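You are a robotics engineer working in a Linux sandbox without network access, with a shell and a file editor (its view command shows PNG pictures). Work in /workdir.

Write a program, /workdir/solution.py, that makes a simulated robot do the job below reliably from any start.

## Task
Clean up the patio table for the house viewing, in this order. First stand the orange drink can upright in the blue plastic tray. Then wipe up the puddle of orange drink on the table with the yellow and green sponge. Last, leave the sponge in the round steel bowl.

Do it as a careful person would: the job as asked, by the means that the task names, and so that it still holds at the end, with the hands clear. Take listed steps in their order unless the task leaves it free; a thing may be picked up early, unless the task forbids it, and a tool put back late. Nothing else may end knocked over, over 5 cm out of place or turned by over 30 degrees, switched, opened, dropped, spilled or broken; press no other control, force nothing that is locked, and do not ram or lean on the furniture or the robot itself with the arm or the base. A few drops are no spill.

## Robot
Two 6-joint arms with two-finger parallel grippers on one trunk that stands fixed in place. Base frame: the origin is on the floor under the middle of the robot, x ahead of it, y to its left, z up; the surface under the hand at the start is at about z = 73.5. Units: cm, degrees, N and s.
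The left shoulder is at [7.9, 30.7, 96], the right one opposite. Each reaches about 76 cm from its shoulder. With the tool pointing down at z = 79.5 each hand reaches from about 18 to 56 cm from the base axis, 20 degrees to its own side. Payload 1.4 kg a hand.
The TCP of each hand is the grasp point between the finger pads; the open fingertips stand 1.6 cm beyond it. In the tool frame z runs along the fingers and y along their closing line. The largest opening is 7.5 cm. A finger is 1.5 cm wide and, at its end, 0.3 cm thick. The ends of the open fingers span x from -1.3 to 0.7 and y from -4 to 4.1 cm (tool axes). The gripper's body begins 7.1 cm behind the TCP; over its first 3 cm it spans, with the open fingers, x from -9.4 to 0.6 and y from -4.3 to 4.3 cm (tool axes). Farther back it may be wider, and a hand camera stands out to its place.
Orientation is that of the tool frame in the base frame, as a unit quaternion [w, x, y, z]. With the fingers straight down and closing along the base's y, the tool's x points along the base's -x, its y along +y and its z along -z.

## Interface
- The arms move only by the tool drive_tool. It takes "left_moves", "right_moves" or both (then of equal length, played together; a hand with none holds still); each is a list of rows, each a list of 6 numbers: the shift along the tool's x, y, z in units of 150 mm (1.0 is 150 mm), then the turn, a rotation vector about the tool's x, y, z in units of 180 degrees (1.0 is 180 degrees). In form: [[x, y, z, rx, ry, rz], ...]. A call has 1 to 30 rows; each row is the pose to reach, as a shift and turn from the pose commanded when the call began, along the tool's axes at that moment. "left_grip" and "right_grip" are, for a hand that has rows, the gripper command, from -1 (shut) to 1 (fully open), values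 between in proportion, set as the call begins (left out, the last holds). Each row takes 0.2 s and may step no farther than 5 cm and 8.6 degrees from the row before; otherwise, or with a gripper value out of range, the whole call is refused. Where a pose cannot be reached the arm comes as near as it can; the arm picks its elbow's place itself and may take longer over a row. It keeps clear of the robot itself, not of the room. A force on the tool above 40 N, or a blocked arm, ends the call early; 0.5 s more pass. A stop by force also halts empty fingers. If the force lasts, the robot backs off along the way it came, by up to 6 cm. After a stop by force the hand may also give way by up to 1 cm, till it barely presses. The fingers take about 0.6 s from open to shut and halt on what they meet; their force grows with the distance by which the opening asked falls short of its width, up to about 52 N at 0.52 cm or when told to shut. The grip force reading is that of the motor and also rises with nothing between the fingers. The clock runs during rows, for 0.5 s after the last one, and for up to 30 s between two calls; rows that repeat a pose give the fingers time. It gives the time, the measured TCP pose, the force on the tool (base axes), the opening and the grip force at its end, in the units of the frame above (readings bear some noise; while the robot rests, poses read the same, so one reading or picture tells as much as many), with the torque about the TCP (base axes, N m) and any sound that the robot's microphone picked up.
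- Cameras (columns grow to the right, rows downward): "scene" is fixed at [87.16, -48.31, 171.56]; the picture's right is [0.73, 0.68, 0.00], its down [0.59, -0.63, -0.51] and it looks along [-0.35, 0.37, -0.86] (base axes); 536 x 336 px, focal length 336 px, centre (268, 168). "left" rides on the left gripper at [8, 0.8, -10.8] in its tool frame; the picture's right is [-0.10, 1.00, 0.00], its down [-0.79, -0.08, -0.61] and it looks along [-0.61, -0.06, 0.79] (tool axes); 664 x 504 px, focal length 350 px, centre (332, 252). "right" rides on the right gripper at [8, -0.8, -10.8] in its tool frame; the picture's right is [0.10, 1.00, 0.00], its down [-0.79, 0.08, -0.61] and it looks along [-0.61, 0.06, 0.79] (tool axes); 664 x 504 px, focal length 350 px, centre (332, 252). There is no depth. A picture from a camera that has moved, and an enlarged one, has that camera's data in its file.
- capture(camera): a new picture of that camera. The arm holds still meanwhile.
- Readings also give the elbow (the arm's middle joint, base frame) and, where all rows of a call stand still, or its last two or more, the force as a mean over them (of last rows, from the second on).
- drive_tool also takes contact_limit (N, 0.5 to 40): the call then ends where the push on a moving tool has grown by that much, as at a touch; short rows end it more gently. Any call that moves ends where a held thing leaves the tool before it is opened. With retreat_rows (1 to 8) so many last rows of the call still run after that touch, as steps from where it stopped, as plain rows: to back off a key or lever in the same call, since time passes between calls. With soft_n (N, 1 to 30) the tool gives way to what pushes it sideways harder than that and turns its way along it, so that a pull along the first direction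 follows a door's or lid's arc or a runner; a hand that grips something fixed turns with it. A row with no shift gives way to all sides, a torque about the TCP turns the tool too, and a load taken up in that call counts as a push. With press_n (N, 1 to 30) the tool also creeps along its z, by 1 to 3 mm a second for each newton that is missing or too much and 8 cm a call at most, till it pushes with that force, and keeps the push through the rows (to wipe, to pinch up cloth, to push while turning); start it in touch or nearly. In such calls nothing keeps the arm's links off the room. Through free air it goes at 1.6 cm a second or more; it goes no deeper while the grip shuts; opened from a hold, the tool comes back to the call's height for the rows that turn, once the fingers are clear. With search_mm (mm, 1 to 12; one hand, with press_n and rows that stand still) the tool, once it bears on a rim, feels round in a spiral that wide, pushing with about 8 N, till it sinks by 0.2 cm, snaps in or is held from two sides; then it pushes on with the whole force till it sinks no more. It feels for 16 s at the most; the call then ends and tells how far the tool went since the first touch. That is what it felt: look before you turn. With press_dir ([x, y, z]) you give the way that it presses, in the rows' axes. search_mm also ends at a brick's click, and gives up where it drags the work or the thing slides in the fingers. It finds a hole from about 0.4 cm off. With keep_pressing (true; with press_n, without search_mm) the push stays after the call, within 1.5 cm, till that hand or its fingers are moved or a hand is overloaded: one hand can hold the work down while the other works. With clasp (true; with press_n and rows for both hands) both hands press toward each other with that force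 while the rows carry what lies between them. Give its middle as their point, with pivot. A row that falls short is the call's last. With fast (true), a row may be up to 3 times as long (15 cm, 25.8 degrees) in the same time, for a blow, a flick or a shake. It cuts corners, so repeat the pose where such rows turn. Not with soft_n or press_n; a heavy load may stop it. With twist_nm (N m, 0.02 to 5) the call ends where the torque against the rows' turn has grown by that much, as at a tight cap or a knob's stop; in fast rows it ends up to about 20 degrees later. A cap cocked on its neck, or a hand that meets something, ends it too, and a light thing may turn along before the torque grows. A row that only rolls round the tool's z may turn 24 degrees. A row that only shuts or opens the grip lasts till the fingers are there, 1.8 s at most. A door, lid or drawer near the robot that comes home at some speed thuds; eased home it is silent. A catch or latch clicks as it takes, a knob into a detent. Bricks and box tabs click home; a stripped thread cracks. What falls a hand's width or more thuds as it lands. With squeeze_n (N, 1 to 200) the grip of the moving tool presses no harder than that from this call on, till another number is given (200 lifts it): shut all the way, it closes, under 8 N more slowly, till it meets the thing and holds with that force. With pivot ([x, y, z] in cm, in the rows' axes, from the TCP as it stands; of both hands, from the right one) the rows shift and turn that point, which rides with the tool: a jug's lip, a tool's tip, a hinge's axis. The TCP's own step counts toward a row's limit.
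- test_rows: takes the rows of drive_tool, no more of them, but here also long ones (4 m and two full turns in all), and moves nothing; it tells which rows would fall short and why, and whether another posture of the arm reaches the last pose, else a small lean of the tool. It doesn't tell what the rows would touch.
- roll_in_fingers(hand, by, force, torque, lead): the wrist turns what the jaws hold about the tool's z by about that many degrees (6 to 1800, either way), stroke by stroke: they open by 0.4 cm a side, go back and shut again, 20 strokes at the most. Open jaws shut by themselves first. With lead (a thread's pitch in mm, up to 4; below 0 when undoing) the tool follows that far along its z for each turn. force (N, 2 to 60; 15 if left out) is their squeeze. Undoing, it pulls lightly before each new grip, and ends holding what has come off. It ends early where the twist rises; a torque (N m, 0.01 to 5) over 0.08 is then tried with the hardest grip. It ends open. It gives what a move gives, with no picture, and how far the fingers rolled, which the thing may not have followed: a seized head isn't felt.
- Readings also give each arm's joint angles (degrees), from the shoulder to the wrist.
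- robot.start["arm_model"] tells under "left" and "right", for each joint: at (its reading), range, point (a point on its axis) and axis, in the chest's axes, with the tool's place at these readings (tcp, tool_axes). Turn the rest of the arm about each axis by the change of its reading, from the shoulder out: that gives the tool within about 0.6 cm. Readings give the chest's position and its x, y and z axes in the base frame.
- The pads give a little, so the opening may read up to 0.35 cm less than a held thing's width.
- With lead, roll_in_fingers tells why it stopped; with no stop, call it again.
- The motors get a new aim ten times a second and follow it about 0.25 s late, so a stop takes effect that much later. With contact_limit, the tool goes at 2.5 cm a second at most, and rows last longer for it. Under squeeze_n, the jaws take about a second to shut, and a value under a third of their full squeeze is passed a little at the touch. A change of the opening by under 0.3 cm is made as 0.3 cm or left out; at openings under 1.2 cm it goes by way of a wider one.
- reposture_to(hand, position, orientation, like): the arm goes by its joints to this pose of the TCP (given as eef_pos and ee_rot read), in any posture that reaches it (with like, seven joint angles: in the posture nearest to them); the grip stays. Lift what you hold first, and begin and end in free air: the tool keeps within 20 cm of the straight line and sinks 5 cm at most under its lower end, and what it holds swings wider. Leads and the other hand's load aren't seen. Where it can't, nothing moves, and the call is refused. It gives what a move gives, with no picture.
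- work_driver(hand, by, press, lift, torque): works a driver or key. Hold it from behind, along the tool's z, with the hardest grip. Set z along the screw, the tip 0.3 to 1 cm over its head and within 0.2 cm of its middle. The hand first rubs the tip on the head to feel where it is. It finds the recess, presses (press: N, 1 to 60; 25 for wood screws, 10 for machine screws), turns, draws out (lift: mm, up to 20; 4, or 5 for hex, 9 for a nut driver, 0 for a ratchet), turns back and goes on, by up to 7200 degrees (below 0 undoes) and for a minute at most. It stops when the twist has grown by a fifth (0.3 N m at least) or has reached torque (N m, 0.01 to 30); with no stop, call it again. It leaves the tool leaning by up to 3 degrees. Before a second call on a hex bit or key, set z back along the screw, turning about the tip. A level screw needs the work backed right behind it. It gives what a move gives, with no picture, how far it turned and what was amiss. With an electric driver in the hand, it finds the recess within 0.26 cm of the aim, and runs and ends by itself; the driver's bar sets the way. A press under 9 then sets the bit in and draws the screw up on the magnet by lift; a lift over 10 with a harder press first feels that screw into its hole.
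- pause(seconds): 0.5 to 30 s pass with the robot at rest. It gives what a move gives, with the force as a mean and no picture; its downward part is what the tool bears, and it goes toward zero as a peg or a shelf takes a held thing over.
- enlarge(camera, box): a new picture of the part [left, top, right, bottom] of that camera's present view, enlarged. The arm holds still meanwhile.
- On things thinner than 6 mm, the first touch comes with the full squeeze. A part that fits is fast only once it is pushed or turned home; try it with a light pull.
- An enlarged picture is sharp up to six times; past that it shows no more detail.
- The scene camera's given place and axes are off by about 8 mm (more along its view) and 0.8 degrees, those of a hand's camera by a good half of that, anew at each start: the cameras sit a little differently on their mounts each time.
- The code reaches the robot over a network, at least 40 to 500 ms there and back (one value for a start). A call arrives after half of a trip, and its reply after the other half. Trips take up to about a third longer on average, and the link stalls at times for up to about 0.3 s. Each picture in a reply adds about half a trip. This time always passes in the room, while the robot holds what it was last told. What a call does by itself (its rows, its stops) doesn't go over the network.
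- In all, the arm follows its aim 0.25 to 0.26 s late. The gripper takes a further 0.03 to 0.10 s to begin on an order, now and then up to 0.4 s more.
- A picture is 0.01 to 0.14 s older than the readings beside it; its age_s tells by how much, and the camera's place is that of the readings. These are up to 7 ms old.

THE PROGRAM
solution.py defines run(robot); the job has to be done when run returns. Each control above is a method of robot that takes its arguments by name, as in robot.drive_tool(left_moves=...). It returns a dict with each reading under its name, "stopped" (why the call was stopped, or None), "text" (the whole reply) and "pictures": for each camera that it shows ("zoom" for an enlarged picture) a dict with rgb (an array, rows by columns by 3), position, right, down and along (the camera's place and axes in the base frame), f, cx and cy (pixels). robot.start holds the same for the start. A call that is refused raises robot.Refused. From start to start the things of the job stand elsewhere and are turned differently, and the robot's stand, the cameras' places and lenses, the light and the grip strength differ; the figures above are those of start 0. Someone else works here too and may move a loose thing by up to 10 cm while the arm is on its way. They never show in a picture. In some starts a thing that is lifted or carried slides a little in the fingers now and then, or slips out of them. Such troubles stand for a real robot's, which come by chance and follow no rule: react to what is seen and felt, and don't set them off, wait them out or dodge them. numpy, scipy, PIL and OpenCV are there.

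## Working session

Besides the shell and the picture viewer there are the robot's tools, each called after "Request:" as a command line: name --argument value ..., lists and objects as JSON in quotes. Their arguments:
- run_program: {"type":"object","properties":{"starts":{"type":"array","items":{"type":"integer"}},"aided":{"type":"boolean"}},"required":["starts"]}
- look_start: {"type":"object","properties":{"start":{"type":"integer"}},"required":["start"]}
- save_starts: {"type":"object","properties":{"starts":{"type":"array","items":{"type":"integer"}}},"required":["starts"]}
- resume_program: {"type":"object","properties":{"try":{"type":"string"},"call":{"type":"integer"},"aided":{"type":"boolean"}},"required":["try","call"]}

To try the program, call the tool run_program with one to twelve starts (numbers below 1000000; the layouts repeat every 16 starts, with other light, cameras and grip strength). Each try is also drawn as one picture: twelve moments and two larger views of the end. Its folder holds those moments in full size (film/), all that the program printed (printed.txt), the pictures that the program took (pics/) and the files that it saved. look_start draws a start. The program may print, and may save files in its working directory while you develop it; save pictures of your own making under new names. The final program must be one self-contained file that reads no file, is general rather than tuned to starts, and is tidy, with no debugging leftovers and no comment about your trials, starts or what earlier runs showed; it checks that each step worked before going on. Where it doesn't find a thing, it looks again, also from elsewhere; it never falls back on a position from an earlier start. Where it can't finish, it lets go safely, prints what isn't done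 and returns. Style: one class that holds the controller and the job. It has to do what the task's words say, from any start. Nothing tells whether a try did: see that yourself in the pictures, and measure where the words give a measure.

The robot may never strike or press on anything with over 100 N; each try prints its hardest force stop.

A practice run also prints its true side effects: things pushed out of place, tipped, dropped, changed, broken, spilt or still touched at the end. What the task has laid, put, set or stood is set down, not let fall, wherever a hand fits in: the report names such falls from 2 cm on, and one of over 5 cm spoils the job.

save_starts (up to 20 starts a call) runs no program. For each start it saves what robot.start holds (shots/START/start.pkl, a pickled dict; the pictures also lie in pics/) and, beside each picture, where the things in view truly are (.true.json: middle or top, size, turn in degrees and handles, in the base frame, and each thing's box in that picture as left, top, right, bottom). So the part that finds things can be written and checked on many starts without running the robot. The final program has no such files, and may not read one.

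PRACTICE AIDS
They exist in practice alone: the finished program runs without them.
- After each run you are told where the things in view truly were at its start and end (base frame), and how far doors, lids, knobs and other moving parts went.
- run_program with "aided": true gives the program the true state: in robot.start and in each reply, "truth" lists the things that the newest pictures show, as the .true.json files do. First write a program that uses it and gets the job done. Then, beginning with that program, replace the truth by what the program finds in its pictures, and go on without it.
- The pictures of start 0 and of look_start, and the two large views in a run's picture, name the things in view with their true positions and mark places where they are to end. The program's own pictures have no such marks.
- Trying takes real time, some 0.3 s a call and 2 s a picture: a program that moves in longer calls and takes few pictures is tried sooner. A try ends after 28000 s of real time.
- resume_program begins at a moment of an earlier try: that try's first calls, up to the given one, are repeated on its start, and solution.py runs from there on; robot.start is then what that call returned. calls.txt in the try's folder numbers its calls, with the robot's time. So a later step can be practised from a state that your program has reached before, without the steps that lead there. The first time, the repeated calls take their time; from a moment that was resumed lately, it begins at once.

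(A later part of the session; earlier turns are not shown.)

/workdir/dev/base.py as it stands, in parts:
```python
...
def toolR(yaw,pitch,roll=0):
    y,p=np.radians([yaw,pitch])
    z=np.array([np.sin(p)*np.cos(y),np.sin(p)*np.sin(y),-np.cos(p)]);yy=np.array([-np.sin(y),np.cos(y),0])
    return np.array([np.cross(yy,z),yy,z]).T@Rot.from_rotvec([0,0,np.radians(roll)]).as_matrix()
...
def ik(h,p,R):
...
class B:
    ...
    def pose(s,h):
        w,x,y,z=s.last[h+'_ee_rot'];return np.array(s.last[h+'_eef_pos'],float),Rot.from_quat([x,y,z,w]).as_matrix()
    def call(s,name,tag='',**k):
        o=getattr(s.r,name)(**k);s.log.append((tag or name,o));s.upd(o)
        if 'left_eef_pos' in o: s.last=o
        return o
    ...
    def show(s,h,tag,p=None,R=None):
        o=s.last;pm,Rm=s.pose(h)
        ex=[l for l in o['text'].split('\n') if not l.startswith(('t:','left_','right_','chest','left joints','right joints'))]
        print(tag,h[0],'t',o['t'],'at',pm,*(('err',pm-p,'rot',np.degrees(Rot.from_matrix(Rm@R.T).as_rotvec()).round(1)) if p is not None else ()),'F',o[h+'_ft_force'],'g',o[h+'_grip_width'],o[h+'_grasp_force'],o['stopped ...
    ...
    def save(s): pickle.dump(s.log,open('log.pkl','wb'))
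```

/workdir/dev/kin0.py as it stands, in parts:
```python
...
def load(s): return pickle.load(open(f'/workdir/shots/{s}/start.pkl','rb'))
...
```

Request:
run_program --starts '[1,2,4,7,10,13,22]' --aided true

```text
start 1: the program ran to its end; ended at 42 s after 33 calls; force stops 0; side effects: sponge was laid on the spill, not wiped over it; picture: runs/007_start1/film.png
truly, at the start (base frame, cm): drink can middle [55.4, 5.9, 79.3], turned 35.0 degrees; blue plastic tray middle [75.1, 10.4, 76.2], turned 113.0 degrees; sponge middle [62.6, -23.8, 75.1]; dog bowl middle [42.0, -26.0, 76.2], turned 180.0 degrees; drink can ring pull middle [55.1, 6.3, 84.9], turned to -0.0 degrees (shut 0.0, open 100.0)
truly, at the end (base frame, cm): drink can middle [55.4, 5.9, 79.3], turned 35.0 degrees; blue plastic tray middle [75.1, 10.4, 76.2], turned 113.0 degrees; sponge middle [62.6, -23.8, 75.1]; dog bowl middle [42.0, -26.0, 76.2], turned 180.0 degrees; drink can ring pull middle [55.1, 6.3, 84.9], turned to -0.0 degrees (shut 0.0, open 100.0)
truly, parts that move: drink can ring pull turns from 0 (shut) to 100 (open) degrees: -0 at the start, -0 to -0 on the way, -0 at the end
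, 1.7] g 7.5 0.1 
 l t 5.4 at [ 48.38   9.38 100.47] err [-0.26  0.18  0.5 ] rot [-0.3 -0.2  1. ] F [-7.9, 4.2, -3.9] g 7.5 0.0 
 l t 6.4 at [48.66  9.26 99.67] err [ 0.02  0.06 -0.3 ] rot [0.2 0.5 0.2] F [-6.9, 3.2, -3.1] g 7.5 0.1 
 l t 7.8 at [48.69  9.22 99.74] err [ 0.05  0.02 -0.23] rot [ 0.2  0.1 -0.4] F [-1.4, 1.4, -1.4] g 7.5 0.1 
 l t 9.4 at [43.67 11.64 92.53] err [-0.29  0.16 -0.47] rot [ 0.   0.6 -0.1] F [3.0, -1.1, -0.9] g 7.5 0.0 
 l t 10.4 at [43.99 11.45 92.65] err [ 0.03 -0.03  0.62] rot [-0.3 -0.2  0. ] F [-2.3, 2.0, 0.7] g 7.5 0.1 
 l t 11.7 at [43.97 11.46 92.66] err [ 0.01 -0.02 -0.34] rot [-0.3 -0.2  0. ] F [-2.0, 2.2, -0.9] g 7.5 0.0 
 l t 13.1 at [46.38 10.16 93.15] err [ 0.32 -0.3   0.15] rot [ 0.5  0.1 -0.2] F [3.3, -0.4, 1.6] g 7.5 0.1 
 l t 14.5 at [46.1  10.47 86.45] err [0.04 0.01 0.45] rot [ 0.  -0.7  0.1] F [0.1, -1.2, 2.5] g 7.5 0.1 
 l t 16.1 at [45.9  10.39 92.09] err [-0.16 -0.07 -0.91] rot [ 0.4  0.4 -0.1] F [0.0, 0.4, -4.2] g 7.5 0.1 
 l t 18.1 at [63.4  13.57 94.27] err [-0.14 -0.11  1.27] rot [-0.4 -0.6 -0.5] F [-9.8, 2.0, -1.0] g 7.5 0.0 
 l t 19.2 at [63.72 13.81 90.23] err [0.18 0.13 0.23] rot [-0.1 -0.1  0.2] F [1.1, -0.8, 2.0] g 7.5 0.0 
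 l t 20.6 at [63.41 13.86 91.39] err [-0.13  0.18 -1.61] rot [0.4 1.5 0.1] F [-0.4, 0.2, -2.1] g 7.5 0.0 
 l t 23.8 at [ 27.45  29.75 100.27] err [ 0.45 -0.25  0.27] rot [-0.2 -1.1  0.3] F [1.5, 0.0, -0.2] g 7.5 0.1 
 r t 26.6 at [ 57.55 -27.74  93.39] err [-0.54  0.02  0.39] rot [-0.3 -0.3 -0.3] F [-10.7, 1.3, -3.0] g 7.5 0.1 
 r t 27.5 at [ 58.13 -27.75  90.47] err [0.04 0.01 0.47] rot [ 0.1 -0.  -0. ] F [2.3, 0.1, 1.8] g 7.5 0.0 
 r t 29.0 at [ 58.19 -27.83  92.74] err [ 0.1  -0.07 -0.26] rot [ 0.2 -0.2  0. ] F [-7.4, 1.6, -2.0] g 7.5 0.1 
 r t 31.5 at [44.92 -1.5  92.37] err [-0.18  0.08 -0.63] rot [-0.5  1.2  0.5] F [5.4, 3.1, 0.9] g 7.5 0.0 
 r t 32.5 at [44.94 -1.6  92.04] err [-0.16 -0.02  0.01] rot [0.1 0.3 0.1] F [1.4, -0.3, -0.6] g 7.5 0.1 
 r t 33.9 at [45.02 -1.68 92.34] err [-0.08 -0.1  -0.66] rot [-0.1  0.4  0.1] F [-4.9, -2.0, -4.7] g 7.5 0.1 
 r t 35.3 at [47.3  -0.15 93.66] err [0.31 0.06 0.66] rot [ 0.3 -0.6 -0.3] F [3.8, 3.1, 0.5] g 7.5 0.1 
 r t 36.7 at [47.18 -0.08 87.  ] err [0.19 0.13 1.  ] rot [ 0.6 -1.1 -0.3] F [0.3, 0.0, 2.0] g 7.5 0.0 
 r t 38.3 at [46.87 -0.4  91.76] err [-0.12 -0.19 -1.24] rot [-0.8  0.9  0. ] F [-0.3, 0.6, -3.1] g 7.5 0.1 
 r t 41.3 at [ 27.04 -29.9  100.  ] err [0.04 0.1  0.  ] rot [ 0.5 -0.3 -0.1] F [-3.8, 0.6, -3.9] g 7.5 0.0

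start 2: the program ran to its end; ended at 41 s after 37 calls; force stops 0; side effects: sponge was laid on the spill, not wiped over it; picture: runs/007_start2/film.png
truly, at the start (base frame, cm): drink can middle [41.4, 10.0, 79.3], turned -93.0 degrees; blue plastic tray middle [64.6, 37.4, 76.2], turned -78.0 degrees; sponge middle [72.3, 12.9, 75.1]; dog bowl middle [62.2, -9.9, 76.2], turned -135.0 degrees; drink can ring pull middle [41.9, 9.9, 84.9], turned to -0.0 degrees (shut 0.0, open 100.0)
truly, at the end (base frame, cm): drink can middle [41.4, 10.0, 79.3], turned -93.0 degrees; blue plastic tray middle [64.6, 37.4, 76.2], turned -78.0 degrees; sponge middle [72.3, 12.9, 75.1]; dog bowl middle [62.2, -9.9, 76.2], turned -135.0 degrees
truly, parts that move: drink can ring pull turns from 0 (shut) to 100 (open) degrees: -0 at the start, -0 to -0 on the way, -0 at the end
t [30.54 16.22 93.18] err [ 0.22 -0.04  0.18] rot [0.3 0.4 0.2] F [3.5, -1.1, 3.1] g 7.51 0.1 
 l t 9.8 at [30.27 16.34 91.99] err [-0.05  0.08 -0.04] rot [-0.   0.   0.2] F [1.5, 0.0, 1.5] g 7.51 0.1 
 l t 11.0 at [30.11 16.39 92.54] err [-0.21  0.13 -0.46] rot [ 0.2 -0.   0.1] F [2.6, 0.4, -2.4] g 7.51 0.0 
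 l t 12.3 at [32.49 14.87 93.41] err [ 0.14 -0.24  0.41] rot [-0.4 -0.2 -0.3] F [0.9, 0.2, 3.1] g 7.51 0.0 
 l t 13.6 at [32.58 14.98 86.11] err [ 0.23 -0.13  0.11] rot [-0.3 -0.5 -0.2] F [-0.6, -1.3, 4.6] g 7.51 0.0 
 l t 14.9 at [32.17 15.3  92.52] err [-0.18  0.19 -0.48] rot [0.5 0.6 0.1] F [-0.7, 1.7, -3.3] g 7.51 0.1 
 l t 17.4 at [53.84 35.9  99.6 ] err [-0.28 -0.18  0.74] rot [-0.2 -1.2 -0.2] F [-12.0, -2.2, -4.4] g 7.51 0.1 
 l t 18.3 at [54.25 36.08 98.73] err [ 0.13  0.   -0.13] rot [-0.2  0.5 -0.1] F [-9.9, -0.6, -4.7] g 7.51 0.1 
 l t 19.4 at [54.25 36.17 98.79] err [ 0.13  0.09 -0.07] rot [-0.1  0.3 -0. ] F [-1.9, -1.3, -0.6] g 7.51 0.1 
 l t 20.7 at [52.72 36.01 92.49] err [ 0.05  0.12 -0.51] rot [0.4 0.9 0.2] F [8.0, 1.2, 0.9] g 7.51 0.1 
 l t 21.6 at [52.62 35.96 90.92] err [-0.05  0.07  0.92] rot [ 0.1 -1.1  0.2] F [0.2, 1.3, 3.0] g 7.51 0.1 
 l t 22.8 at [52.32 35.9  91.61] err [-0.35  0.01 -1.39] rot [-0.   1.3  0.2] F [-0.2, -0.7, -3.0] g 7.51 0.0 
 l t 25.1 at [ 27.22  30.12 100.04] err [0.22 0.12 0.04] rot [-0.1 -0.3 -0.1] F [2.6, 0.9, 0.0] g 7.51 0.0 
 r t 28.0 at [ 36.09   4.12 100.75] err [-0.32 -0.25  0.78] rot [ 0.9 -0.6 -0.1] F [-6.5, -8.8, -6.4] g 7.51 0.0 
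 r t 28.9 at [ 36.4    4.39 100.  ] err [-0.01  0.02  0.03] rot [-0.1 -0.1  0. ] F [-2.0, -2.5, -0.5] g 7.51 0.0 
 r t 30.0 at [36.44  4.36 99.99] err [ 0.03 -0.01  0.02] rot [-0.1 -0.  -0.1] F [-3.9, -5.6, -3.0] g 7.51 0.1 
 r t 31.5 at [32.98  0.63 92.36] err [ 0.02  0.16 -0.64] rot [-0.9  0.6  0.4] F [3.1, 6.4, -0.5] g 7.51 0.1 
 r t 32.5 at [32.8   0.42 92.11] err [-0.16 -0.05  0.08] rot [-0.1  0.   0.2] F [4.9, 5.7, 0.5] g 7.51 0.1 
 r t 33.6 at [32.84  0.29 92.43] err [-0.12 -0.18 -0.57] rot [-0.3  0.3 -0. ] F [0.5, 2.4, -2.9] g 7.51 0.1 
 r t 34.9 at [34.8   2.43 93.97] err [0.29 0.21 0.97] rot [ 0.7 -0.8 -0.2] F [1.6, 1.6, 2.6] g 7.51 0.0 
 r t 36.2 at [34.52  2.27 86.35] err [0.01 0.05 0.35] rot [ 0.5 -0.5 -0.1] F [-0.8, -0.5, 3.7] g 7.51 0.1 
 r t 37.6 at [34.4   1.89 91.96] err [-0.11 -0.33 -1.04] rot [-1.1  0.9 -0.2] F [-0.8, -0.3, -3.6] g 7.51 0.0 
 r t 40.5 at [ 27.34 -29.96 100.17] err [0.34 0.04 0.17] rot [ 1.1 -0.3  0.3] F [-1.5, 1.4, -0.3] g 7.51 0.0

start 4: the program ran to its end; ended at 46 s after 35 calls; force stops 0; side effects: sponge was laid on the spill, not wiped over it; picture: runs/007_start4/film.png
truly, at the start (base frame, cm): drink can middle [51.1, 5.0, 79.3], turned 64.0 degrees; blue plastic tray middle [78.3, 6.0, 76.2], turned 18.0 degrees; sponge middle [66.6, -27.4, 75.1]; dog bowl middle [34.3, -26.7, 76.2], turned 100.0 degrees; drink can ring pull middle [50.6, 5.2, 84.9], turned to -0.0 degrees (shut 0.0, open 100.0)
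truly, at the end (base frame, cm): drink can middle [52.0, -3.5, 79.3], turned 64.0 degrees; blue plastic tray middle [78.3, 6.0, 76.2], turned 18.0 degrees; sponge middle [66.6, -27.4, 75.1]; dog bowl middle [34.3, -26.7, 76.2], turned 100.0 degrees; drink can ring pull middle [51.5, -3.3, 84.9], turned to -0.0 degrees (shut 0.0, open 100.0)
truly, parts that move: drink can ring pull turns from 0 (shut) to 100 (open) degrees: -0 at the start, -0 to -0 on the way, -0 at the end
.5 0.0 
 l t 6.5 at [44.56  8.55 99.95] err [ 0.04 -0.1  -0.02] rot [ 0.1  0.1 -0. ] F [-0.8, 1.1, -0.5] g 7.5 0.1 
 l t 8.0 at [44.57  8.57 99.48] err [ 0.05 -0.08 -0.49] rot [ 0.1  0.4 -0.2] F [2.2, -2.0, 1.0] g 7.5 0.0 
 l t 9.7 at [40.05 11.06 93.02] err [ 0.08 -0.11  0.02] rot [ 0.7  0.3 -0.2] F [5.5, -5.4, 1.4] g 7.5 0.1 
 l t 10.7 at [39.89 11.2  92.1 ] err [-0.08  0.03  0.07] rot [-0.1 -0.4 -0.2] F [2.1, -3.2, 1.8] g 7.5 0.0 
 l t 12.2 at [39.7  11.17 92.45] err [-0.27 -0.   -0.55] rot [ 0.   0.7 -0. ] F [-1.1, 1.0, -3.1] g 7.5 0.1 
 l t 13.6 at [42.24 10.01 93.57] err [ 0.23 -0.03  0.57] rot [-0.1 -0.4  0. ] F [0.6, -1.9, 0.6] g 7.5 0.1 
 l t 15.1 at [42.08  9.95 86.43] err [ 0.07 -0.09  0.43] rot [-0.4 -1.1  0. ] F [-1.5, 0.2, 2.6] g 7.5 0.1 
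 l t 16.9 at [41.67 10.32 92.15] err [-0.34  0.28 -0.85] rot [0.4 1.  0. ] F [-1.5, 1.2, -4.8] g 7.5 0.0 
 l t 19.5 at [67.36  9.3  94.37] err [ 0.47 -0.49  1.37] rot [-1.1 -1.7 -0.4] F [-8.0, 2.4, -0.2] g 7.5 0.0 
 l t 20.8 at [65.84 10.04 86.96] err [-1.05  0.25 -3.04] rot [1.4 4.5 0.1] F [15.4, -5.1, -0.9] g 7.5 0.1 
 l t 22.5 at [67.5   9.64 97.  ] err [ 0.61 -0.15  4.  ] rot [-1.6 -5.   0.1] F [-13.0, 3.6, -1.0] g 7.5 0.1 
 l t 25.9 at [27.09 30.07 99.71] err [ 0.09  0.07 -0.29] rot [0.5 2.2 0.2] F [5.7, -0.4, 3.1] g 7.5 0.0 
 r t 27.3 at [ 34.21 -26.97 100.19] err [-0.09 -0.27 -0.01] rot [-0.1 -0.5 -0.5] F [-2.5, -0.5, -2.7] g 7.5 0.0 
 r t 28.3 at [ 34.39 -26.72 100.19] err [ 0.09 -0.02 -0.01] rot [ 0.  -0.3  0. ] F [-6.4, -1.4, -3.7] g 7.5 0.1 
 r t 29.8 at [ 34.34 -26.6  100.19] err [ 0.04  0.1  -0.01] rot [-0.1  0.2  0.3] F [-3.8, -0.8, -2.5] g 7.5 0.1 
 r t 32.5 at [ 61.64 -30.77  90.63] err [-0.2   0.28  0.63] rot [ 0.4  0.  -0.1] F [-11.5, 1.9, -1.5] g 7.5 0.1 
 r t 35.8 at [41.07 -2.85 91.94] err [ 0.03 -0.05 -1.06] rot [-0.4  0.9  0.5] F [5.5, 3.4, 0.5] g 7.5 0.2 
 r t 36.8 at [41.09 -2.88 91.99] err [ 0.05 -0.08 -0.04] rot [0.  0.1 0.1] F [4.9, 2.7, -0.2] g 7.5 0.1 
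 r t 38.3 at [40.89 -2.99 92.53] err [-0.15 -0.19 -0.47] rot [-0.2 -0.1 -0. ] F [2.2, 0.2, -1.9] g 7.5 0.1 
 r t 39.7 at [43.15 -1.07 93.96] err [0.26 0.3  0.96] rot [ 0.5 -0.4 -0.4] F [4.7, 2.8, 0.2] g 7.5 0.1 
 r t 41.1 at [42.88 -1.32 86.39] err [-0.01  0.05  0.39] rot [ 0.7 -0.5 -0.4] F [0.6, 0.8, 4.1] g 7.5 0.1 
 r t 42.8 at [42.67 -1.53 92.03] err [-0.22 -0.16 -0.97] rot [-0.6  0.7  0.3] F [2.3, 2.6, -2.9] g 7.5 0.1 
 r t 45.6 at [ 27.18 -29.47 100.57] err [0.18 0.53 0.57] rot [ 0.3 -0.6 -0.1] F [-1.3, 1.0, -0.5] g 7.5 0.0

start 7: the program ran to its end; ended at 25 s after 25 calls; force stops 0; side effects: sponge was laid on the spill, not wiped over it; picture: runs/007_start7/film.png
truly, at the start (base frame, cm): drink can middle [37.3, 31.5, 79.3], turned -43.0 degrees; blue plastic tray middle [57.6, 55.5, 76.2], turned 61.0 degrees; sponge middle [74.4, 26.6, 75.1]; dog bowl middle [47.9, 5.2, 76.2], turned 54.0 degrees; drink can ring pull middle [37.7, 31.9, 84.9], turned to -0.0 degrees (shut 0.0, open 100.0)
truly, at the end (base frame, cm): drink can middle [37.3, 31.5, 79.3], turned -43.0 degrees; blue plastic tray middle [57.6, 55.5, 76.2], turned 61.0 degrees; sponge middle [74.4, 26.6, 75.1]; dog bowl middle [47.9, 5.2, 76.2], turned 54.0 degrees
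truly, parts that move: drink can ring pull turns from 0 (shut) to 100 (open) degrees: -0 at the start, -0 to -0 on the way, -0 at the end
1  0.2  0.2] F [2.8, -0.3, 0.6] g 7.5 0.0 
 l t 6.3 at [29.76 31.19 99.92] err [-0.02  0.05 -0.05] rot [ 0.  -0.1  0.4] F [3.4, -2.0, 3.4] g 7.5 0.1 
 l t 7.6 at [26.62 31.08 95.9 ] err [2.03 0.19 2.9 ] rot [-0.8  9.2  0.2] F [1.5, -0.8, 2.5] g 7.5 0.1  left hand out of reach, approached as far as the arm can: row 3 (row 3: the arm would meet the robot's body; short by 1.2 cm and 4.0 degrees)
 l t 8.5 at [26.61 31.08 95.89] err [2.02 0.19 3.86] rot [-0.8  9.2  0.2] F [0.8, -0.5, 2.6] g 7.5 0.0  left hand out of reach, approached as far as the arm can: row 1 (row 1: the arm would meet the robot's body; short by 2.3 cm and 5.0 degrees)
 l t 9.7 at [26.52 31.11 95.72] err [1.93 0.22 2.72] rot [-0.9  9.3  0.3] F [1.2, -0.7, 1.8] g 7.5 0.1  left hand out of reach, approached as far as the arm can: row 1 (row 1: the arm would meet the robot's body; short by 1.6 cm and 4.0 degrees)
 l t 10.7 at [26.51 31.11 95.71] err [-0.41  0.11  2.71] rot [-1.6 24.3  0.3] F [1.1, -1.3, 2.3] g 7.5 0.2  left hand out of reach, approached as far as the arm can: row 1 (row 1: the arm would meet the robot's body; short by 0.7 cm and 6.0 degrees)
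 l t 11.6 at [26.51 31.11 95.71] err [-0.41  0.11  9.71] rot [-1.6 24.3  0.3] F [2.0, -1.1, 2.7] g 7.5 0.0  left hand out of reach, approached as far as the arm can: row 1 (row 1: the arm would meet the robot's body; short by 2.4 cm and 6.0 degrees)
 l t 12.8 at [26.51 31.11 95.7 ] err [-0.41  0.11  2.7 ] rot [-1.6 24.3  0.3] F [1.1, -0.8, 1.6] g 7.5 0.0  left hand out of reach, approached as far as the arm can: row 1 (row 1: the arm would meet the robot's body; short by 0.7 cm and 6.0 degrees)
 l t 15.4 at [48.09 50.53 99.36] err [-0.04 -0.29  0.5 ] rot [ 0.4 -0.6 -1. ] F [-8.9, -5.6, -4.3] g 7.5 0.0 
 l t 16.3 at [48.17 50.77 98.86] err [ 0.04 -0.05  0.  ] rot [-0.1 -0.3  0.1] F [-6.4, -2.3, -1.6] g 7.5 0.1 
 l t 17.5 at [48.22 50.88 98.7 ] err [ 0.09  0.06 -0.16] rot [0.1 0.3 0.3] F [-5.2, -3.1, -2.9] g 7.5 0.1 
 l t 18.8 at [47.   50.4  92.63] err [ 0.18  0.23 -0.37] rot [-0.1  0.7  0.2] F [6.1, 2.8, 0.6] g 7.5 0.1 
 l t 19.8 at [46.93 50.22 90.89] err [0.11 0.05 0.89] rot [ 0.5 -0.8  0.1] F [0.2, 0.3, 1.8] g 7.5 0.0 
 l t 21.0 at [46.44 49.85 91.21] err [-0.38 -0.32 -1.79] rot [-0.8  1.4 -0.1] F [2.4, 1.9, -2.9] g 7.5 0.0 
 l t 23.5 at [ 27.14  30.37 100.34] err [0.14 0.37 0.34] rot [ 0.3 -0.3 -0.1] F [-1.2, 0.1, -3.0] g 7.5 0.0 
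 r t 24.4 at [ 27.02 -30.   100.1 ] err [0.02 0.   0.1 ] rot [ 0.  -0.2  0. ] F [5.1, 0.6, 1.7] g 7.5 0.0

start 10: the program ran to its end; ended at 42 s after 37 calls; force stops 0; side effects: sponge was laid on the spill, not wiped over it; picture: runs/007_start10/film.png
truly, at the start (base frame, cm): drink can middle [49.9, 5.7, 79.3], turned 151.0 degrees; blue plastic tray middle [75.7, -7.3, 76.2], turned 144.0 degrees; sponge middle [68.1, -31.1, 75.1]; dog bowl middle [38.2, -31.2, 76.2], turned 77.0 degrees; drink can ring pull middle [49.6, 5.2, 84.9], turned to -0.0 degrees (shut 0.0, open 100.0)
truly, at the end (base frame, cm): drink can middle [49.5, -4.2, 79.3], turned 150.0 degrees; blue plastic tray middle [75.7, -7.3, 76.2], turned 144.0 degrees; sponge middle [68.1, -31.1, 75.1]; dog bowl middle [38.2, -31.2, 76.2], turned 77.0 degrees; drink can ring pull middle [49.2, -4.7, 84.9], turned to -0.0 degrees (shut 0.0, open 100.0)
truly, parts that move: drink can ring pull turns from 0 (shut) to 100 (open) degrees: -0 at the start, -0 to -0 on the way, -0 at the end
at [40.98 10.54 93.69] err [ 0.17 -0.19  0.69] rot [-0.4 -0.7 -0.1] F [3.6, -0.7, 1.0] g 7.49 0.1 
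 l t 13.4 at [41.09 10.57 86.48] err [ 0.28 -0.16  0.48] rot [-0.3 -0.6  0.1] F [-2.2, 0.7, 2.7] g 7.49 0.0 
 l t 14.7 at [40.78 10.88 92.15] err [-0.03  0.15 -0.85] rot [0.4 1.  0.2] F [-2.1, -0.6, -3.7] g 7.49 0.0 
 l t 17.4 at [ 26.81  29.84 100.07] err [-0.19 -0.16  0.07] rot [-0.5 -0.7  0. ] F [-5.0, -0.5, -4.7] g 7.49 0.1 
 r t 19.1 at [ 38.45 -31.33 100.2 ] err [ 0.25 -0.13  0.  ] rot [-0.4 -1.8  0.3] F [-9.2, -0.1, -5.3] g 7.49 0.0 
 r t 19.9 at [ 39.03 -31.33 100.13] err [ 0.83 -0.13 -0.07] rot [-0.2 -2.1 -0. ] F [-5.9, 0.1, -4.6] g 7.49 0.0 
 r t 21.1 at [ 38.91 -31.23  99.95] err [ 0.71 -0.03 -0.25] rot [-0.1 -1.6 -0.2] F [4.6, 0.6, 0.8] g 7.49 0.1 
 r t 23.9 at [ 45.5    3.97 101.33] err [1.44 3.02 1.36] rot [ 7.8 -3.8 -0.2] F [-8.8, -8.2, -8.7] g 7.49 0.0 
 r t 24.7 at [44.94  3.28 98.87] err [ 0.88  2.33 -1.1 ] rot [ 4.5 -0.7  0.1] F [-1.1, 0.0, -6.3] g 7.49 0.1  right hand out of reach, approached as far as the arm can: row 1 (row 1: joint 4 at its end (1 is at the shoulder); short by 0.7 cm and 2.0 degrees)
 r t 26.1 at [ 44.05   2.12 100.39] err [-0.01  1.17  0.42] rot [ 3.7 -0.7  0.3] F [-4.5, -3.8, -5.5] g 7.49 0.1  right hand out of reach, approached as far as the arm can: row 1 (row 1: joint 4 at its end (1 is at the shoulder); short by 1.9 cm and 3.0 degrees)
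 r t 27.5 at [36.28 -5.59 93.78] err [-3.75 -3.26  0.78] rot [-6.6  7.2 -0.1] F [3.9, 4.7, 1.0] g 7.49 0.1 
 r t 28.6 at [40.11 -2.68 92.72] err [ 0.08 -0.35  0.69] rot [ 0.  -0.6  0.2] F [-0.7, 0.3, 2.3] g 7.49 0.1 
 r t 29.7 at [39.91 -2.53 92.61] err [-0.12 -0.2  -0.39] rot [-0.1 -0.2  0.3] F [-2.8, -2.3, -0.4] g 7.49 0.2 
 r t 31.0 at [42.13 -0.54 93.35] err [0.29 0.32 0.35] rot [-0.  -0.  -0.3] F [1.5, -1.5, 3.5] g 7.49 0.1 
 r t 32.3 at [41.83 -0.87 86.19] err [-0.01 -0.01  0.19] rot [ 0.4 -0.3 -0.3] F [-0.3, 0.1, 4.2] g 7.49 0.1 
 r t 33.6 at [41.51 -0.95 91.71] err [-0.33 -0.09 -1.29] rot [-0.8  1.5  0.4] F [0.6, 0.3, -4.0] g 7.49 0.1 
 r t 36.0 at [ 64.02 -10.65  93.53] err [-0.25  0.37  0.53] rot [ 0.5 -0.5  0.7] F [-13.1, -4.1, -3.1] g 7.49 0.1 
 r t 37.0 at [ 64.7  -11.02  90.68] err [0.43 0.   0.68] rot [ 0.4 -0.4 -0.1] F [-12.6, -3.6, -3.1] g 7.49 0.1 
 r t 38.2 at [ 63.92 -11.3   90.96] err [-0.35 -0.28 -2.04] rot [-0.6  1.7 -0.2] F [1.0, 0.7, -3.7] g 7.49 0.0 
 r t 41.5 at [ 27.15 -29.22 100.26] err [0.15 0.78 0.26] rot [ 0.5 -1.1 -0.2] F [5.3, 1.6, 2.6] g 7.49 0.2

start 13: the program ran to its end; ended at 50 s after 41 calls; force stops 0; side effects: sponge was laid on the spill, not wiped over it; picture: runs/007_start13/film.png
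truly, at the start (base frame, cm): drink can middle [47.5, 14.8, 79.3], turned 58.0 degrees; blue plastic tray middle [75.1, -0.1, 76.2], turned -115.0 degrees; sponge middle [58.9, -22.8, 75.1]; dog bowl middle [42.0, -31.0, 76.2], turned 180.0 degrees; drink can ring pull middle [47.0, 15.1, 84.9], turned to -0.0 degrees (shut 0.0, open 100.0)
truly, at the end (base frame, cm): drink can middle [47.5, 14.8, 79.3], turned 58.0 degrees; blue plastic tray middle [75.1, -0.1, 76.2], turned -115.0 degrees; sponge middle [58.9, -22.8, 75.1]; dog bowl middle [42.0, -31.0, 76.2], turned 180.0 degrees; drink can ring pull middle [47.0, 15.1, 84.9], turned to -0.0 degrees (shut 0.0, open 100.0)
truly, parts that move: drink can ring pull turns from 0 (shut) to 100 (open) degrees: -0 at the start, -0 to -0 on the way, -0 at the end
 at [38.04 18.25 93.56] err [ 0.3  -0.12  0.56] rot [-0.5 -0.5  0.1] F [2.4, -0.7, 1.3] g 7.5 0.0 
 l t 13.4 at [37.8  18.21 86.11] err [ 0.06 -0.16  0.11] rot [-0.4 -0.5 -0. ] F [-0.1, 0.6, 4.4] g 7.5 0.0 
 l t 14.9 at [37.62 18.31 92.24] err [-0.12 -0.06 -0.76] rot [ 0.2  0.5 -0.1] F [-0.1, 0.3, -3.0] g 7.5 0.1 
 l t 17.5 at [64.08  4.97 94.27] err [0.   0.27 1.27] rot [-0.  -0.6  0.4] F [-13.7, 5.2, -2.9] g 7.5 0.0 
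 l t 18.6 at [64.2   4.81 90.07] err [0.12 0.11 0.07] rot [ 0.1 -0.4  0.3] F [-3.2, 1.7, 0.8] g 7.5 0.1 
 l t 19.8 at [64.22  4.62 93.01] err [ 0.14 -0.08  0.01] rot [-0.1 -0.2 -0.2] F [-0.3, 0.4, -0.2] g 7.5 0.1 
 l t 23.3 at [ 27.26  29.7  100.04] err [ 0.26 -0.3   0.04] rot [ 0.   0.9 -0.1] F [-0.7, -1.0, -0.7] g 7.5 0.0 
 r t 25.8 at [ 53.71 -23.51  94.67] err [-0.06 -0.01  0.25] rot [-0.1 -0.4 -0. ] F [-12.9, -1.8, -4.7] g 7.5 0.0 
 r t 26.8 at [ 53.88 -23.55  94.69] err [ 0.11 -0.05  0.27] rot [ 0.  -0.3  0. ] F [-1.5, 0.5, -0.2] g 7.5 0.1 
 r t 28.0 at [ 53.68 -23.56  93.97] err [-0.09 -0.06 -0.45] rot [-0.   0.6  0.1] F [5.4, 0.3, 1.2] g 7.5 0.0 
 r t 29.9 at [ 54.45 -26.66  92.56] err [-0.04  0.21 -0.44] rot [-0.3  0.8 -0. ] F [6.9, 0.0, 1.0] g 7.5 0.0 
 r t 30.9 at [ 54.51 -27.07  90.14] err [ 0.02 -0.2   0.14] rot [ 0.  -0.1  0.4] F [10.9, -0.2, 1.3] g 7.5 0.0 
 r t 32.2 at [ 54.32 -26.92  92.41] err [-0.17 -0.05 -0.59] rot [ 0.   0.3 -0.1] F [2.2, 0.0, -3.4] g 7.5 0.1 
 r t 35.1 at [38.63  5.02 93.67] err [-0.22 -0.44  0.67] rot [-0.2 -0.8 -0. ] F [-3.6, -4.4, -1.0] g 7.5 0.1 
 r t 36.0 at [39.13  5.68 92.33] err [0.28 0.22 0.3 ] rot [ 0.4 -0.7 -0. ] F [-5.2, -4.9, -0.2] g 7.5 0.1 
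 r t 37.2 at [38.79  5.54 92.47] err [-0.06  0.08 -0.53] rot [-0.3  0.3  0.1] F [-0.4, -1.0, -1.5] g 7.5 0.1 
 r t 38.5 at [40.73  7.5  92.96] err [ 0.29  0.32 -0.04] rot [-0.5  0.5 -0. ] F [3.0, 4.3, 0.5] g 7.5 0.2 
 r t 39.7 at [40.46  7.42 87.01] err [0.02 0.24 1.01] rot [ 1.1 -0.9  0. ] F [-0.4, 0.2, 3.1] g 7.5 0.1 
 r t 41.1 at [40.38  6.97 91.71] err [-0.06 -0.21 -1.29] rot [-0.7  0.8  0. ] F [-1.8, -0.3, -3.4] g 7.5 0.0 
 r t 43.7 at [63.87 -4.72 93.48] err [-0.2   0.15  0.48] rot [ 0.4 -0.2  0.6] F [-7.9, -2.8, -1.7] g 7.5 0.2 
 r t 44.6 at [64.3  -4.72 90.51] err [0.23 0.15 0.51] rot [ 0.2 -0.1  0. ] F [5.2, 2.2, 2.6] g 7.5 0.0 
 r t 45.9 at [63.93 -4.99 92.64] err [-0.14 -0.12 -0.36] rot [ 0.   0.2 -0. ] F [-4.5, -0.7, -2.8] g 7.5 0.1 
 r t 49.2 at [ 27.14 -29.65 100.19] err [0.14 0.35 0.19] rot [-0.2 -0.2 -0.6] F [2.3, -0.3, 2.5] g 7.5 0.0

start 22: the program ran to its end; ended at 50 s after 45 calls; force stops 0; side effects: sponge was laid on the spill, not wiped over it; picture: runs/007_start22/film.png
truly, at the start (base frame, cm): drink can middle [51.4, 4.1, 79.3], turned -105.0 degrees; blue plastic tray middle [66.5, 16.6, 76.2], turned 95.0 degrees; sponge middle [53.6, -25.8, 75.1]; dog bowl middle [37.0, -26.0, 76.2], turned 180.0 degrees; drink can ring pull middle [52.0, 3.9, 84.9], turned to -0.0 degrees (shut 0.0, open 100.0)
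truly, at the end (base frame, cm): drink can middle [51.4, 4.1, 79.3], turned -105.0 degrees; blue plastic tray middle [66.5, 16.6, 76.2], turned 95.0 degrees; sponge middle [53.6, -25.8, 75.1]; dog bowl middle [37.0, -26.0, 76.2], turned 180.0 degrees; drink can ring pull middle [52.0, 3.9, 84.9], turned to -0.0 degrees (shut 0.0, open 100.0)
truly, parts that move: drink can ring pull turns from 0 (shut) to 100 (open) degrees: -0 at the start, -0 to -0 on the way, -0 at the end
err [ 0.02 -0.1   0.63] rot [-0.   0.1 -0.1] F [-5.9, 1.5, -3.6] g 7.49 0.1 
 l t 18.7 at [56.73 18.71 99.58] err [ 0.55 -0.17  0.72] rot [-0.2 -1.7  0. ] F [3.1, -1.0, 2.7] g 7.49 0.0 
 l t 20.0 at [55.96 18.9  98.31] err [-0.22  0.02 -0.55] rot [0.4 0.7 0.1] F [5.9, -0.5, 3.2] g 7.49 0.2 
 l t 21.3 at [54.69 19.27 92.43] err [-0.07  0.07 -0.57] rot [-0.2  0.7  0.2] F [-0.9, 0.2, 0.0] g 7.49 0.0 
 l t 22.2 at [54.79 19.23 91.01] err [0.03 0.03 1.01] rot [-0.2 -0.9  0.3] F [-3.2, 0.6, 2.1] g 7.49 0.1 
 l t 23.5 at [54.57 19.3  91.86] err [-0.19  0.1  -1.14] rot [ 0.2  1.1 -0. ] F [-4.7, 0.1, -2.3] g 7.49 0.1 
 l t 26.0 at [ 27.59  29.77 100.41] err [ 0.59 -0.23  0.41] rot [ 0.2 -0.2 -0.2] F [1.6, -1.2, -0.2] g 7.49 0.1 
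 r t 27.6 at [ 36.51 -26.01 100.39] err [-0.49 -0.01  0.19] rot [ 0.1  0.  -0.1] F [-6.2, -0.3, -4.7] g 7.49 0.1 
 r t 28.5 at [ 36.99 -25.99 100.16] err [-0.01  0.01 -0.04] rot [ 0.1  0.1 -0. ] F [-3.9, -0.3, -3.0] g 7.49 0.0 
 r t 29.7 at [ 37.06 -26.   100.17] err [ 0.06  0.   -0.03] rot [ 0.  0. -0.] F [-3.5, 0.5, 0.0] g 7.49 0.0 
 r t 31.2 at [ 48.36 -25.97  94.57] err [-0.08  0.28  0.15] rot [-0.3  0.1  0.7] F [-5.9, 0.1, -2.1] g 7.49 0.1 
 r t 32.2 at [ 48.6  -26.38  94.59] err [ 0.16 -0.13  0.17] rot [-0.2 -0.3  0. ] F [-0.6, -0.4, 0.4] g 7.49 0.0 
 r t 33.5 at [ 48.52 -26.33  94.43] err [ 0.08 -0.08  0.01] rot [-0.1  0.  -0.1] F [-4.0, -0.9, -0.7] g 7.49 0.0 
 r t 35.4 at [ 49.04 -29.69  92.33] err [ 0.03 -0.03 -0.67] rot [-0.3  1.  -0.4] F [4.7, -0.3, -0.5] g 7.49 0.0 
 r t 36.3 at [ 49.05 -29.66  90.39] err [0.04 0.   0.39] rot [-0.  -0.4 -0.1] F [5.3, 0.8, 1.5] g 7.49 0.0 
 r t 37.5 at [ 48.75 -29.78  92.2 ] err [-0.26 -0.12 -0.8 ] rot [0.3 0.5 0.2] F [-0.4, 0.7, -3.5] g 7.49 0.1 
 r t 39.9 at [41.35 -3.27 94.08] err [0.13 0.27 1.08] rot [ 0.6 -1.3  0.5] F [-2.7, -2.0, 1.3] g 7.49 0.1 
 r t 40.8 at [41.11 -3.68 91.98] err [-0.11 -0.14 -0.05] rot [-0.1 -0.  -0. ] F [-2.6, -1.6, 1.2] g 7.49 0.0 
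 r t 42.1 at [41.04 -3.65 92.31] err [-0.18 -0.11 -0.69] rot [-0.6  0.5 -0.1] F [-2.6, -1.0, -1.3] g 7.49 0.1 
 r t 43.4 at [43.35 -1.95 93.01] err [0.26 0.19 0.01] rot [-0.1  0.6 -0.3] F [2.5, 2.7, 0.6] g 7.49 0.1 
 r t 44.9 at [43.22 -1.97 86.8 ] err [0.13 0.17 0.8 ] rot [ 0.6 -1.  -0. ] F [2.0, 0.3, 1.1] g 7.49 0.0 
 r t 46.4 at [42.97 -2.36 92.02] err [-0.12 -0.22 -0.98] rot [-0.7  0.8 -0.1] F [-1.5, -0.4, -3.5] g 7.49 0.0 
 r t 49.1 at [ 27.11 -29.84  99.82] err [ 0.11  0.16 -0.18] rot [ 0.9 -0.5 -0.1] F [-5.6, 0.8, -4.7] g 7.49 0.1
```

```bash
cd /workdir/dev
python3 - <<'E'
from kin0 import *
for run,h,a,b in (('007_start10','right',19,28),('007_start4','left',16,23)):
    for tag,o in pickle.load(open(f'/workdir/runs/{run}/log.pkl','rb')):
        if 't' in o and a<o['t']<b: print(run,o['t'],o[h+'_eef_pos'],o[h+'_joint angles'],[l[:150] for l in o['text'].split('\n') if not l.startswith(('t:','left_','right_','chest','left joints','right joints'))])
E
```

```text
007_start10 19.1 [38.45, -31.33, 100.2] [-2.2, 20.3, 0.0, 75.2, 82.7, 90.3, -0.3] []
007_start10 19.9 [39.03, -31.33, 100.13] [-2.2, 21.4, 0.0, 73.9, 82.6, 90.1, 0.0] []
007_start10 21.1 [38.91, -31.23, 99.95] [-2.1, 21.5, 0.0, 74.2, 82.7, 90.1, 0.2] []
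007_start10 23.9 [45.5, 3.97, 101.33] [39.5, 51.3, 0.0, 23.9, 77.0, 86.8, 1.9] []
007_start10 24.7 [44.94, 3.28, 98.87] [39.5, 51.2, 0.0, 28.9, 76.4, 87.3, 1.5] ['right hand out of reach, approached as far as the arm can: row 1 (row 1: joint 4 at its end (1 is at the shoulder); short by 0.7 cm and 2.0 degrees)']
007_start10 26.1 [44.05, 2.12, 100.39] [39.4, 47.8, 0.0, 31.4, 77.9, 87.8, 0.8] ['right hand out of reach, approached as far as the arm can: row 1 (row 1: joint 4 at its end (1 is at the shoulder); short by 1.9 cm and 3.0 degrees)']
007_start10 27.5 [36.28, -5.59, 93.78] [39.1, 4.8, 0.0, 113.6, 26.3, 90.4, -0.3] []
007_start4 16.9 [41.67, 10.32, 92.15] [28.8, -1.1, 0.0, 138.7, -16.5, 89.8, 0.0] []
007_start4 19.5 [67.36, 9.3, 94.37] [18.5, 65.7, 0.0, 21.5, 45.9, 89.5, 0.1] []
007_start4 20.8 [65.84, 10.04, 86.96] [18.5, 63.7, 0.0, 39.1, 36.9, 90.1, 0.2] []
007_start4 22.5 [67.5, 9.64, 97.0] [18.3, 59.4, 0.0, 29.9, 40.5, 90.1, 0.0] []
```

```bash
cd /workdir; cat dev/base.py > solution.py; cat >> solution.py <<'E'
def run(robot):
    import sys;sys.stdout=open('out.txt','w')
    b=B(robot);h='right'
    cmd=[np.array([30,-30,98.]),toolR(0,0)]
    x,y,z,w=Rot.from_matrix(cmd[1]).as_quat()
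    o=b.call('reposture_to',hand=h,position=list(cmd[0]),orientation=[w,x,y,z]);b.show(h,'repo',*cmd)
    def go(p,R,step=3,hold=0,**k):
        p=np.array(p,float);p0,R0=cmd;d=R0.T@(p-p0);w=Rot.from_matrix(R0.T@R).as_rotvec()
        n=max(1,math.ceil(max(np.linalg.norm(d)/step,np.degrees(np.linalg.norm(w))/6)))
        rows=[list(np.r_[d/15,w/np.pi]*(i+1)/n) for i in range(n)];rows+=[rows[-1]]*hold
        o=b.call('drive_tool',**{h+'_moves':rows},**k);cmd[:]=[p,R];q=ik(h,p,R);pm,Rm=b.pose(h)
        qm=np.array(o[h+'_joint angles'])[[1,3,4]]
        print(p,'D %.2f'%q[6],'q',q[1:4].round(1),'dq',(qm-q[1:4]).round(1),'err',(pm-p).round(1),'dp %.1f'%np.degrees(Rot.from_matrix(Rm@R.T).as_rotvec())[1],[l[:100] for l in o['text'].split('\n') if not l.startswith(('t:','left_','right_','chest','left joints','right joints'))])
    try:
        R=toolR(0,45)
        for r in (45,55,62,66,68,69,69.6,70,70.3,70.3,69,66): go([r,-30,93],R)
        for r,z in ((70,93),(70,90),(70,87),(70,90),(70,93),(60,93),(60,90),(60,93),(60,92.5),(60,92),(60,91.5),(60,91),(60,91.5),(60,92),(60,92.5),(60,93)): go([r,-30,z],R)
        go([38,-30,99],toolR(0,0));go([56,-30,100],toolR(0,20));go([56,-30,100],toolR(0,20));go([45,-30,92],toolR(0,45))
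        R=toolR(0,75)
        for r in (60,72,78,79.5,80.5,81,79): go([r,-30,90],R)
        go([50,-30,92],toolR(0,45))
        p0,R0=cmd
        for pitch in (0,20,35,50,65,80):
            for z in (78,83,90,97):
                R=toolR(0,pitch);w=Rot.from_matrix(R0.T@R).as_rotvec()/np.pi
                xs=np.arange(42,12,-2.)
                rows=[list(np.r_[R0.T@(np.array([x,-30,z])-p0)/15,w]) for x in xs]
                print(pitch,z,robot.test_rows(right_moves=rows)['text'][:170])
    finally: b.save();sys.stdout.flush()
E
```

```text
(no output)
```

Request:
run_program --starts '[13]'

```text
start 13: the program crashed; ended at 35 s after 31 calls; force stops 0; side effects: sponge was laid on the spill, not wiped over it; picture: runs/008_start13/film.png
truly, at the start (base frame, cm): drink can middle [47.5, 14.8, 79.3], turned 58.0 degrees; blue plastic tray middle [75.1, -0.1, 76.2], turned -115.0 degrees; sponge middle [58.9, -22.8, 75.1]; dog bowl middle [42.0, -31.0, 76.2], turned 180.0 degrees; drink can ring pull middle [47.0, 15.1, 84.9], turned to -0.0 degrees (shut 0.0, open 100.0)
truly, at the end (base frame, cm): drink can middle [47.5, 14.8, 79.3], turned 58.0 degrees; blue plastic tray middle [75.1, -0.1, 76.2], turned -115.0 degrees; sponge middle [58.9, -22.8, 75.1]; dog bowl middle [42.0, -31.0, 76.2], turned 180.0 degrees; drink can ring pull middle [47.0, 15.1, 84.9], turned to -0.0 degrees (shut 0.0, open 100.0)
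truly, parts that move: drink can ring pull turns from 0 (shut) to 100 (open) degrees: -0 at the start, -0 to -0 on the way, -0 at the end
Traceback (most recent call last):
  File "solution.py", line 80, in run
    go([38,-30,99],toolR(0,0));go([56,-30,100],toolR(0,20));go([56,-30,100],toolR(0,20));go([45,-30,92],toolR(0,45))
                               ~~^^^^^^^^^^^^^^^^^^^^^^^^^^
  File "solution.py", line 75, in go
    print(p,'D %.2f'%q[6],'q',q[1:4].round(1),'dq',(qm-q[1:4]).round(1),'err',(pm-p).round(1),'dp %.1f'%np.degrees(Rot.from_matrix(Rm@R.T).as_rotvec())[1],[l[:100] for l in o['text'].split('\n') if not l.startswith(('t:','left_','right_','chest','left joints','right joints'))])
                     ~^^^
TypeError: 'NoneType' object is not subscriptable
```

```bash
cd /workdir; cat runs/008_start13/out.txt | sed 's/right hand would fall short: //' | cut -c1-200
```

```text
repo r t 1.0 at [ 30.1  -29.93  97.98] err [ 0.1   0.07 -0.02] rot [-0.2  0.3 -0.2] F [5.9, 0.9, 2.3] g 7.5 0.2 
[ 45. -30.  93.] D 28.76 q [ -0.7 126.1   9.6] dq [-0.6 -0.6  0.7] err [0.1 0.1 0.6] dp -0.5 []
[ 55. -30.  93.] D 37.27 q [ 20.1 101.3  13.5] dq [-0.7  0.6 -0.2] err [-0.2  0.2  0.3] dp -0.4 []
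[ 62. -30.  93.] D 43.61 q [35.4 78.5 21.1] dq [-1.1  1.2 -0.6] err [-0.2  0.3  0.4] dp -0.6 []
[ 66. -30.  93.] D 47.32 q [45.8 60.9 28.3] dq [-1.1  1.2 -0.7] err [-0.1  0.3  0.5] dp -0.6 []
[ 68. -30.  93.] D 49.19 q [52.4 49.1 33.5] dq [-1.1  1.3 -0.6] err [-0.2  0.2  0.4] dp -0.3 []
[ 69. -30.  93.] D 50.13 q [56.5 41.4 37. ] dq [-1.2  1.7 -0.8] err [-0.2  0.3  0.4] dp -0.4 []
[ 69.6 -30.   93. ] D 50.69 q [59.6 35.6 39.8] dq [-1.2  1.7 -0.8] err [-0.1  0.3  0.4] dp -0.4 []
[ 70. -30.  93.] D 51.07 q [62.2 30.6 42.2] dq [-0.9  1.  -0.6] err [-0.   0.2  0.4] dp -0.4 []
[ 70.3 -30.   93. ] D 51.35 q [64.8 25.5 44.7] dq [-1.3  0.6 -0.7] err [0.1 0.2 1.2] dp -1.4 []
[ 70.3 -30.   93. ] D 51.35 q [64.8 25.5 44.7] dq [-0.9 -0.3  0.1] err [0.1 0.3 1.2] dp -1.1 []
[ 69. -30.  93.] D 50.13 q [56.5 41.4 37. ] dq [ 2.2 -1.3  1.6] err [-0.3  0.2 -1.7] dp 2.3 []
[ 66. -30.  93.] D 47.32 q [45.8 60.9 28.3] dq [ 0.7 -0.8  0.6] err [ 0.   0.2 -0.3] dp 0.5 []
[ 70. -30.  93.] D 51.07 q [62.2 30.6 42.2] dq [-1.4  2.  -1.4] err [0.  0.2 0.5] dp -0.8 []
[ 70. -30.  90.] D 50.14 q [60.2 41.3 33.5] dq [ 1.8 -0.7  1. ] err [-0.3  0.2 -1.7] dp 1.9 []
[ 70. -30.  87.] D 49.38 q [60.5 47.7 26.9] dq [ 2.2 -2.2  1.1] err [ 0.   0.1 -1.3] dp 1.3 []
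[ 70. -30.  90.] D 50.14 q [60.2 41.3 33.5] dq [ 0.8  0.1 -0.2] err [-0.1  0.1 -0.8] dp 0.6 []
[ 70. -30.  93.] D 51.07 q [62.2 30.6 42.2] dq [-1.3  2.3 -1.1] err [-0.2  0.2  0.1] dp -0.0 []
[ 60. -30.  93.] D 41.78 q [30.8 85.7 18.5] dq [ 0.6 -0.9  1.1] err [ 0.   0.2 -0.2] dp 0.7 []
[ 60. -30.  90.] D 40.64 q [32.6 89.9 12.4] dq [-0.7 -1.6  0.9] err [0.6 0.3 1.5] dp -1.5 []
[ 60. -30.  93.] D 41.78 q [30.8 85.7 18.5] dq [ 0.9  0.9 -0.1] err [-0.5  0.1 -1.4] dp 1.8 []
[ 60.  -30.   92.5] D 41.58 q [31.1 86.5 17.5] dq [0.7 0.2 0.3] err [-0.2  0.2 -0.8] dp 1.2 []
[ 60. -30.  92.] D 41.38 q [31.3 87.2 16.4] dq [ 0.5 -0.5  0.5] err [ 0.   0.1 -0.2] dp 0.3 []
[ 60.  -30.   91.5] D 41.19 q [31.6 87.9 15.4] dq [ 0.2 -0.3  0.5] err [-0.   0.1 -0. ] dp 0.3 []
[ 60. -30.  91.] D 41.00 q [32.  88.6 14.4] dq [-0.1 -0.1  0.4] err [-0.   0.1  0.1] dp 0.1 []
[ 60.  -30.   91.5] D 41.19 q [31.6 87.9 15.4] dq [ 0.2  0.5 -0.2] err [-0.2  0.1 -0.4] dp 0.4 []
[ 60. -30.  92.] D 41.38 q [31.3 87.2 16.4] dq [ 0.5  0.6 -0.2] err [-0.2  0.1 -0.7] dp 0.7 []
[ 60.  -30.   92.5] D 41.58 q [31.1 86.5 17.5] dq [ 0.7  0.2 -0.3] err [-0.   0.1 -0.7] dp 0.6 []
[ 60. -30.  93.] D 41.78 q [30.8 85.7 18.5] dq [ 0.9  0.5 -0.3] err [-0.2  0.1 -1.1] dp 1.1 []
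[ 38. -30.  99.] D 43.75 q [20.6 77.9 81.5] dq [-0.1  1.1 -0.7] err [-0.2  0.1 -0.4] dp 0.3 []
```

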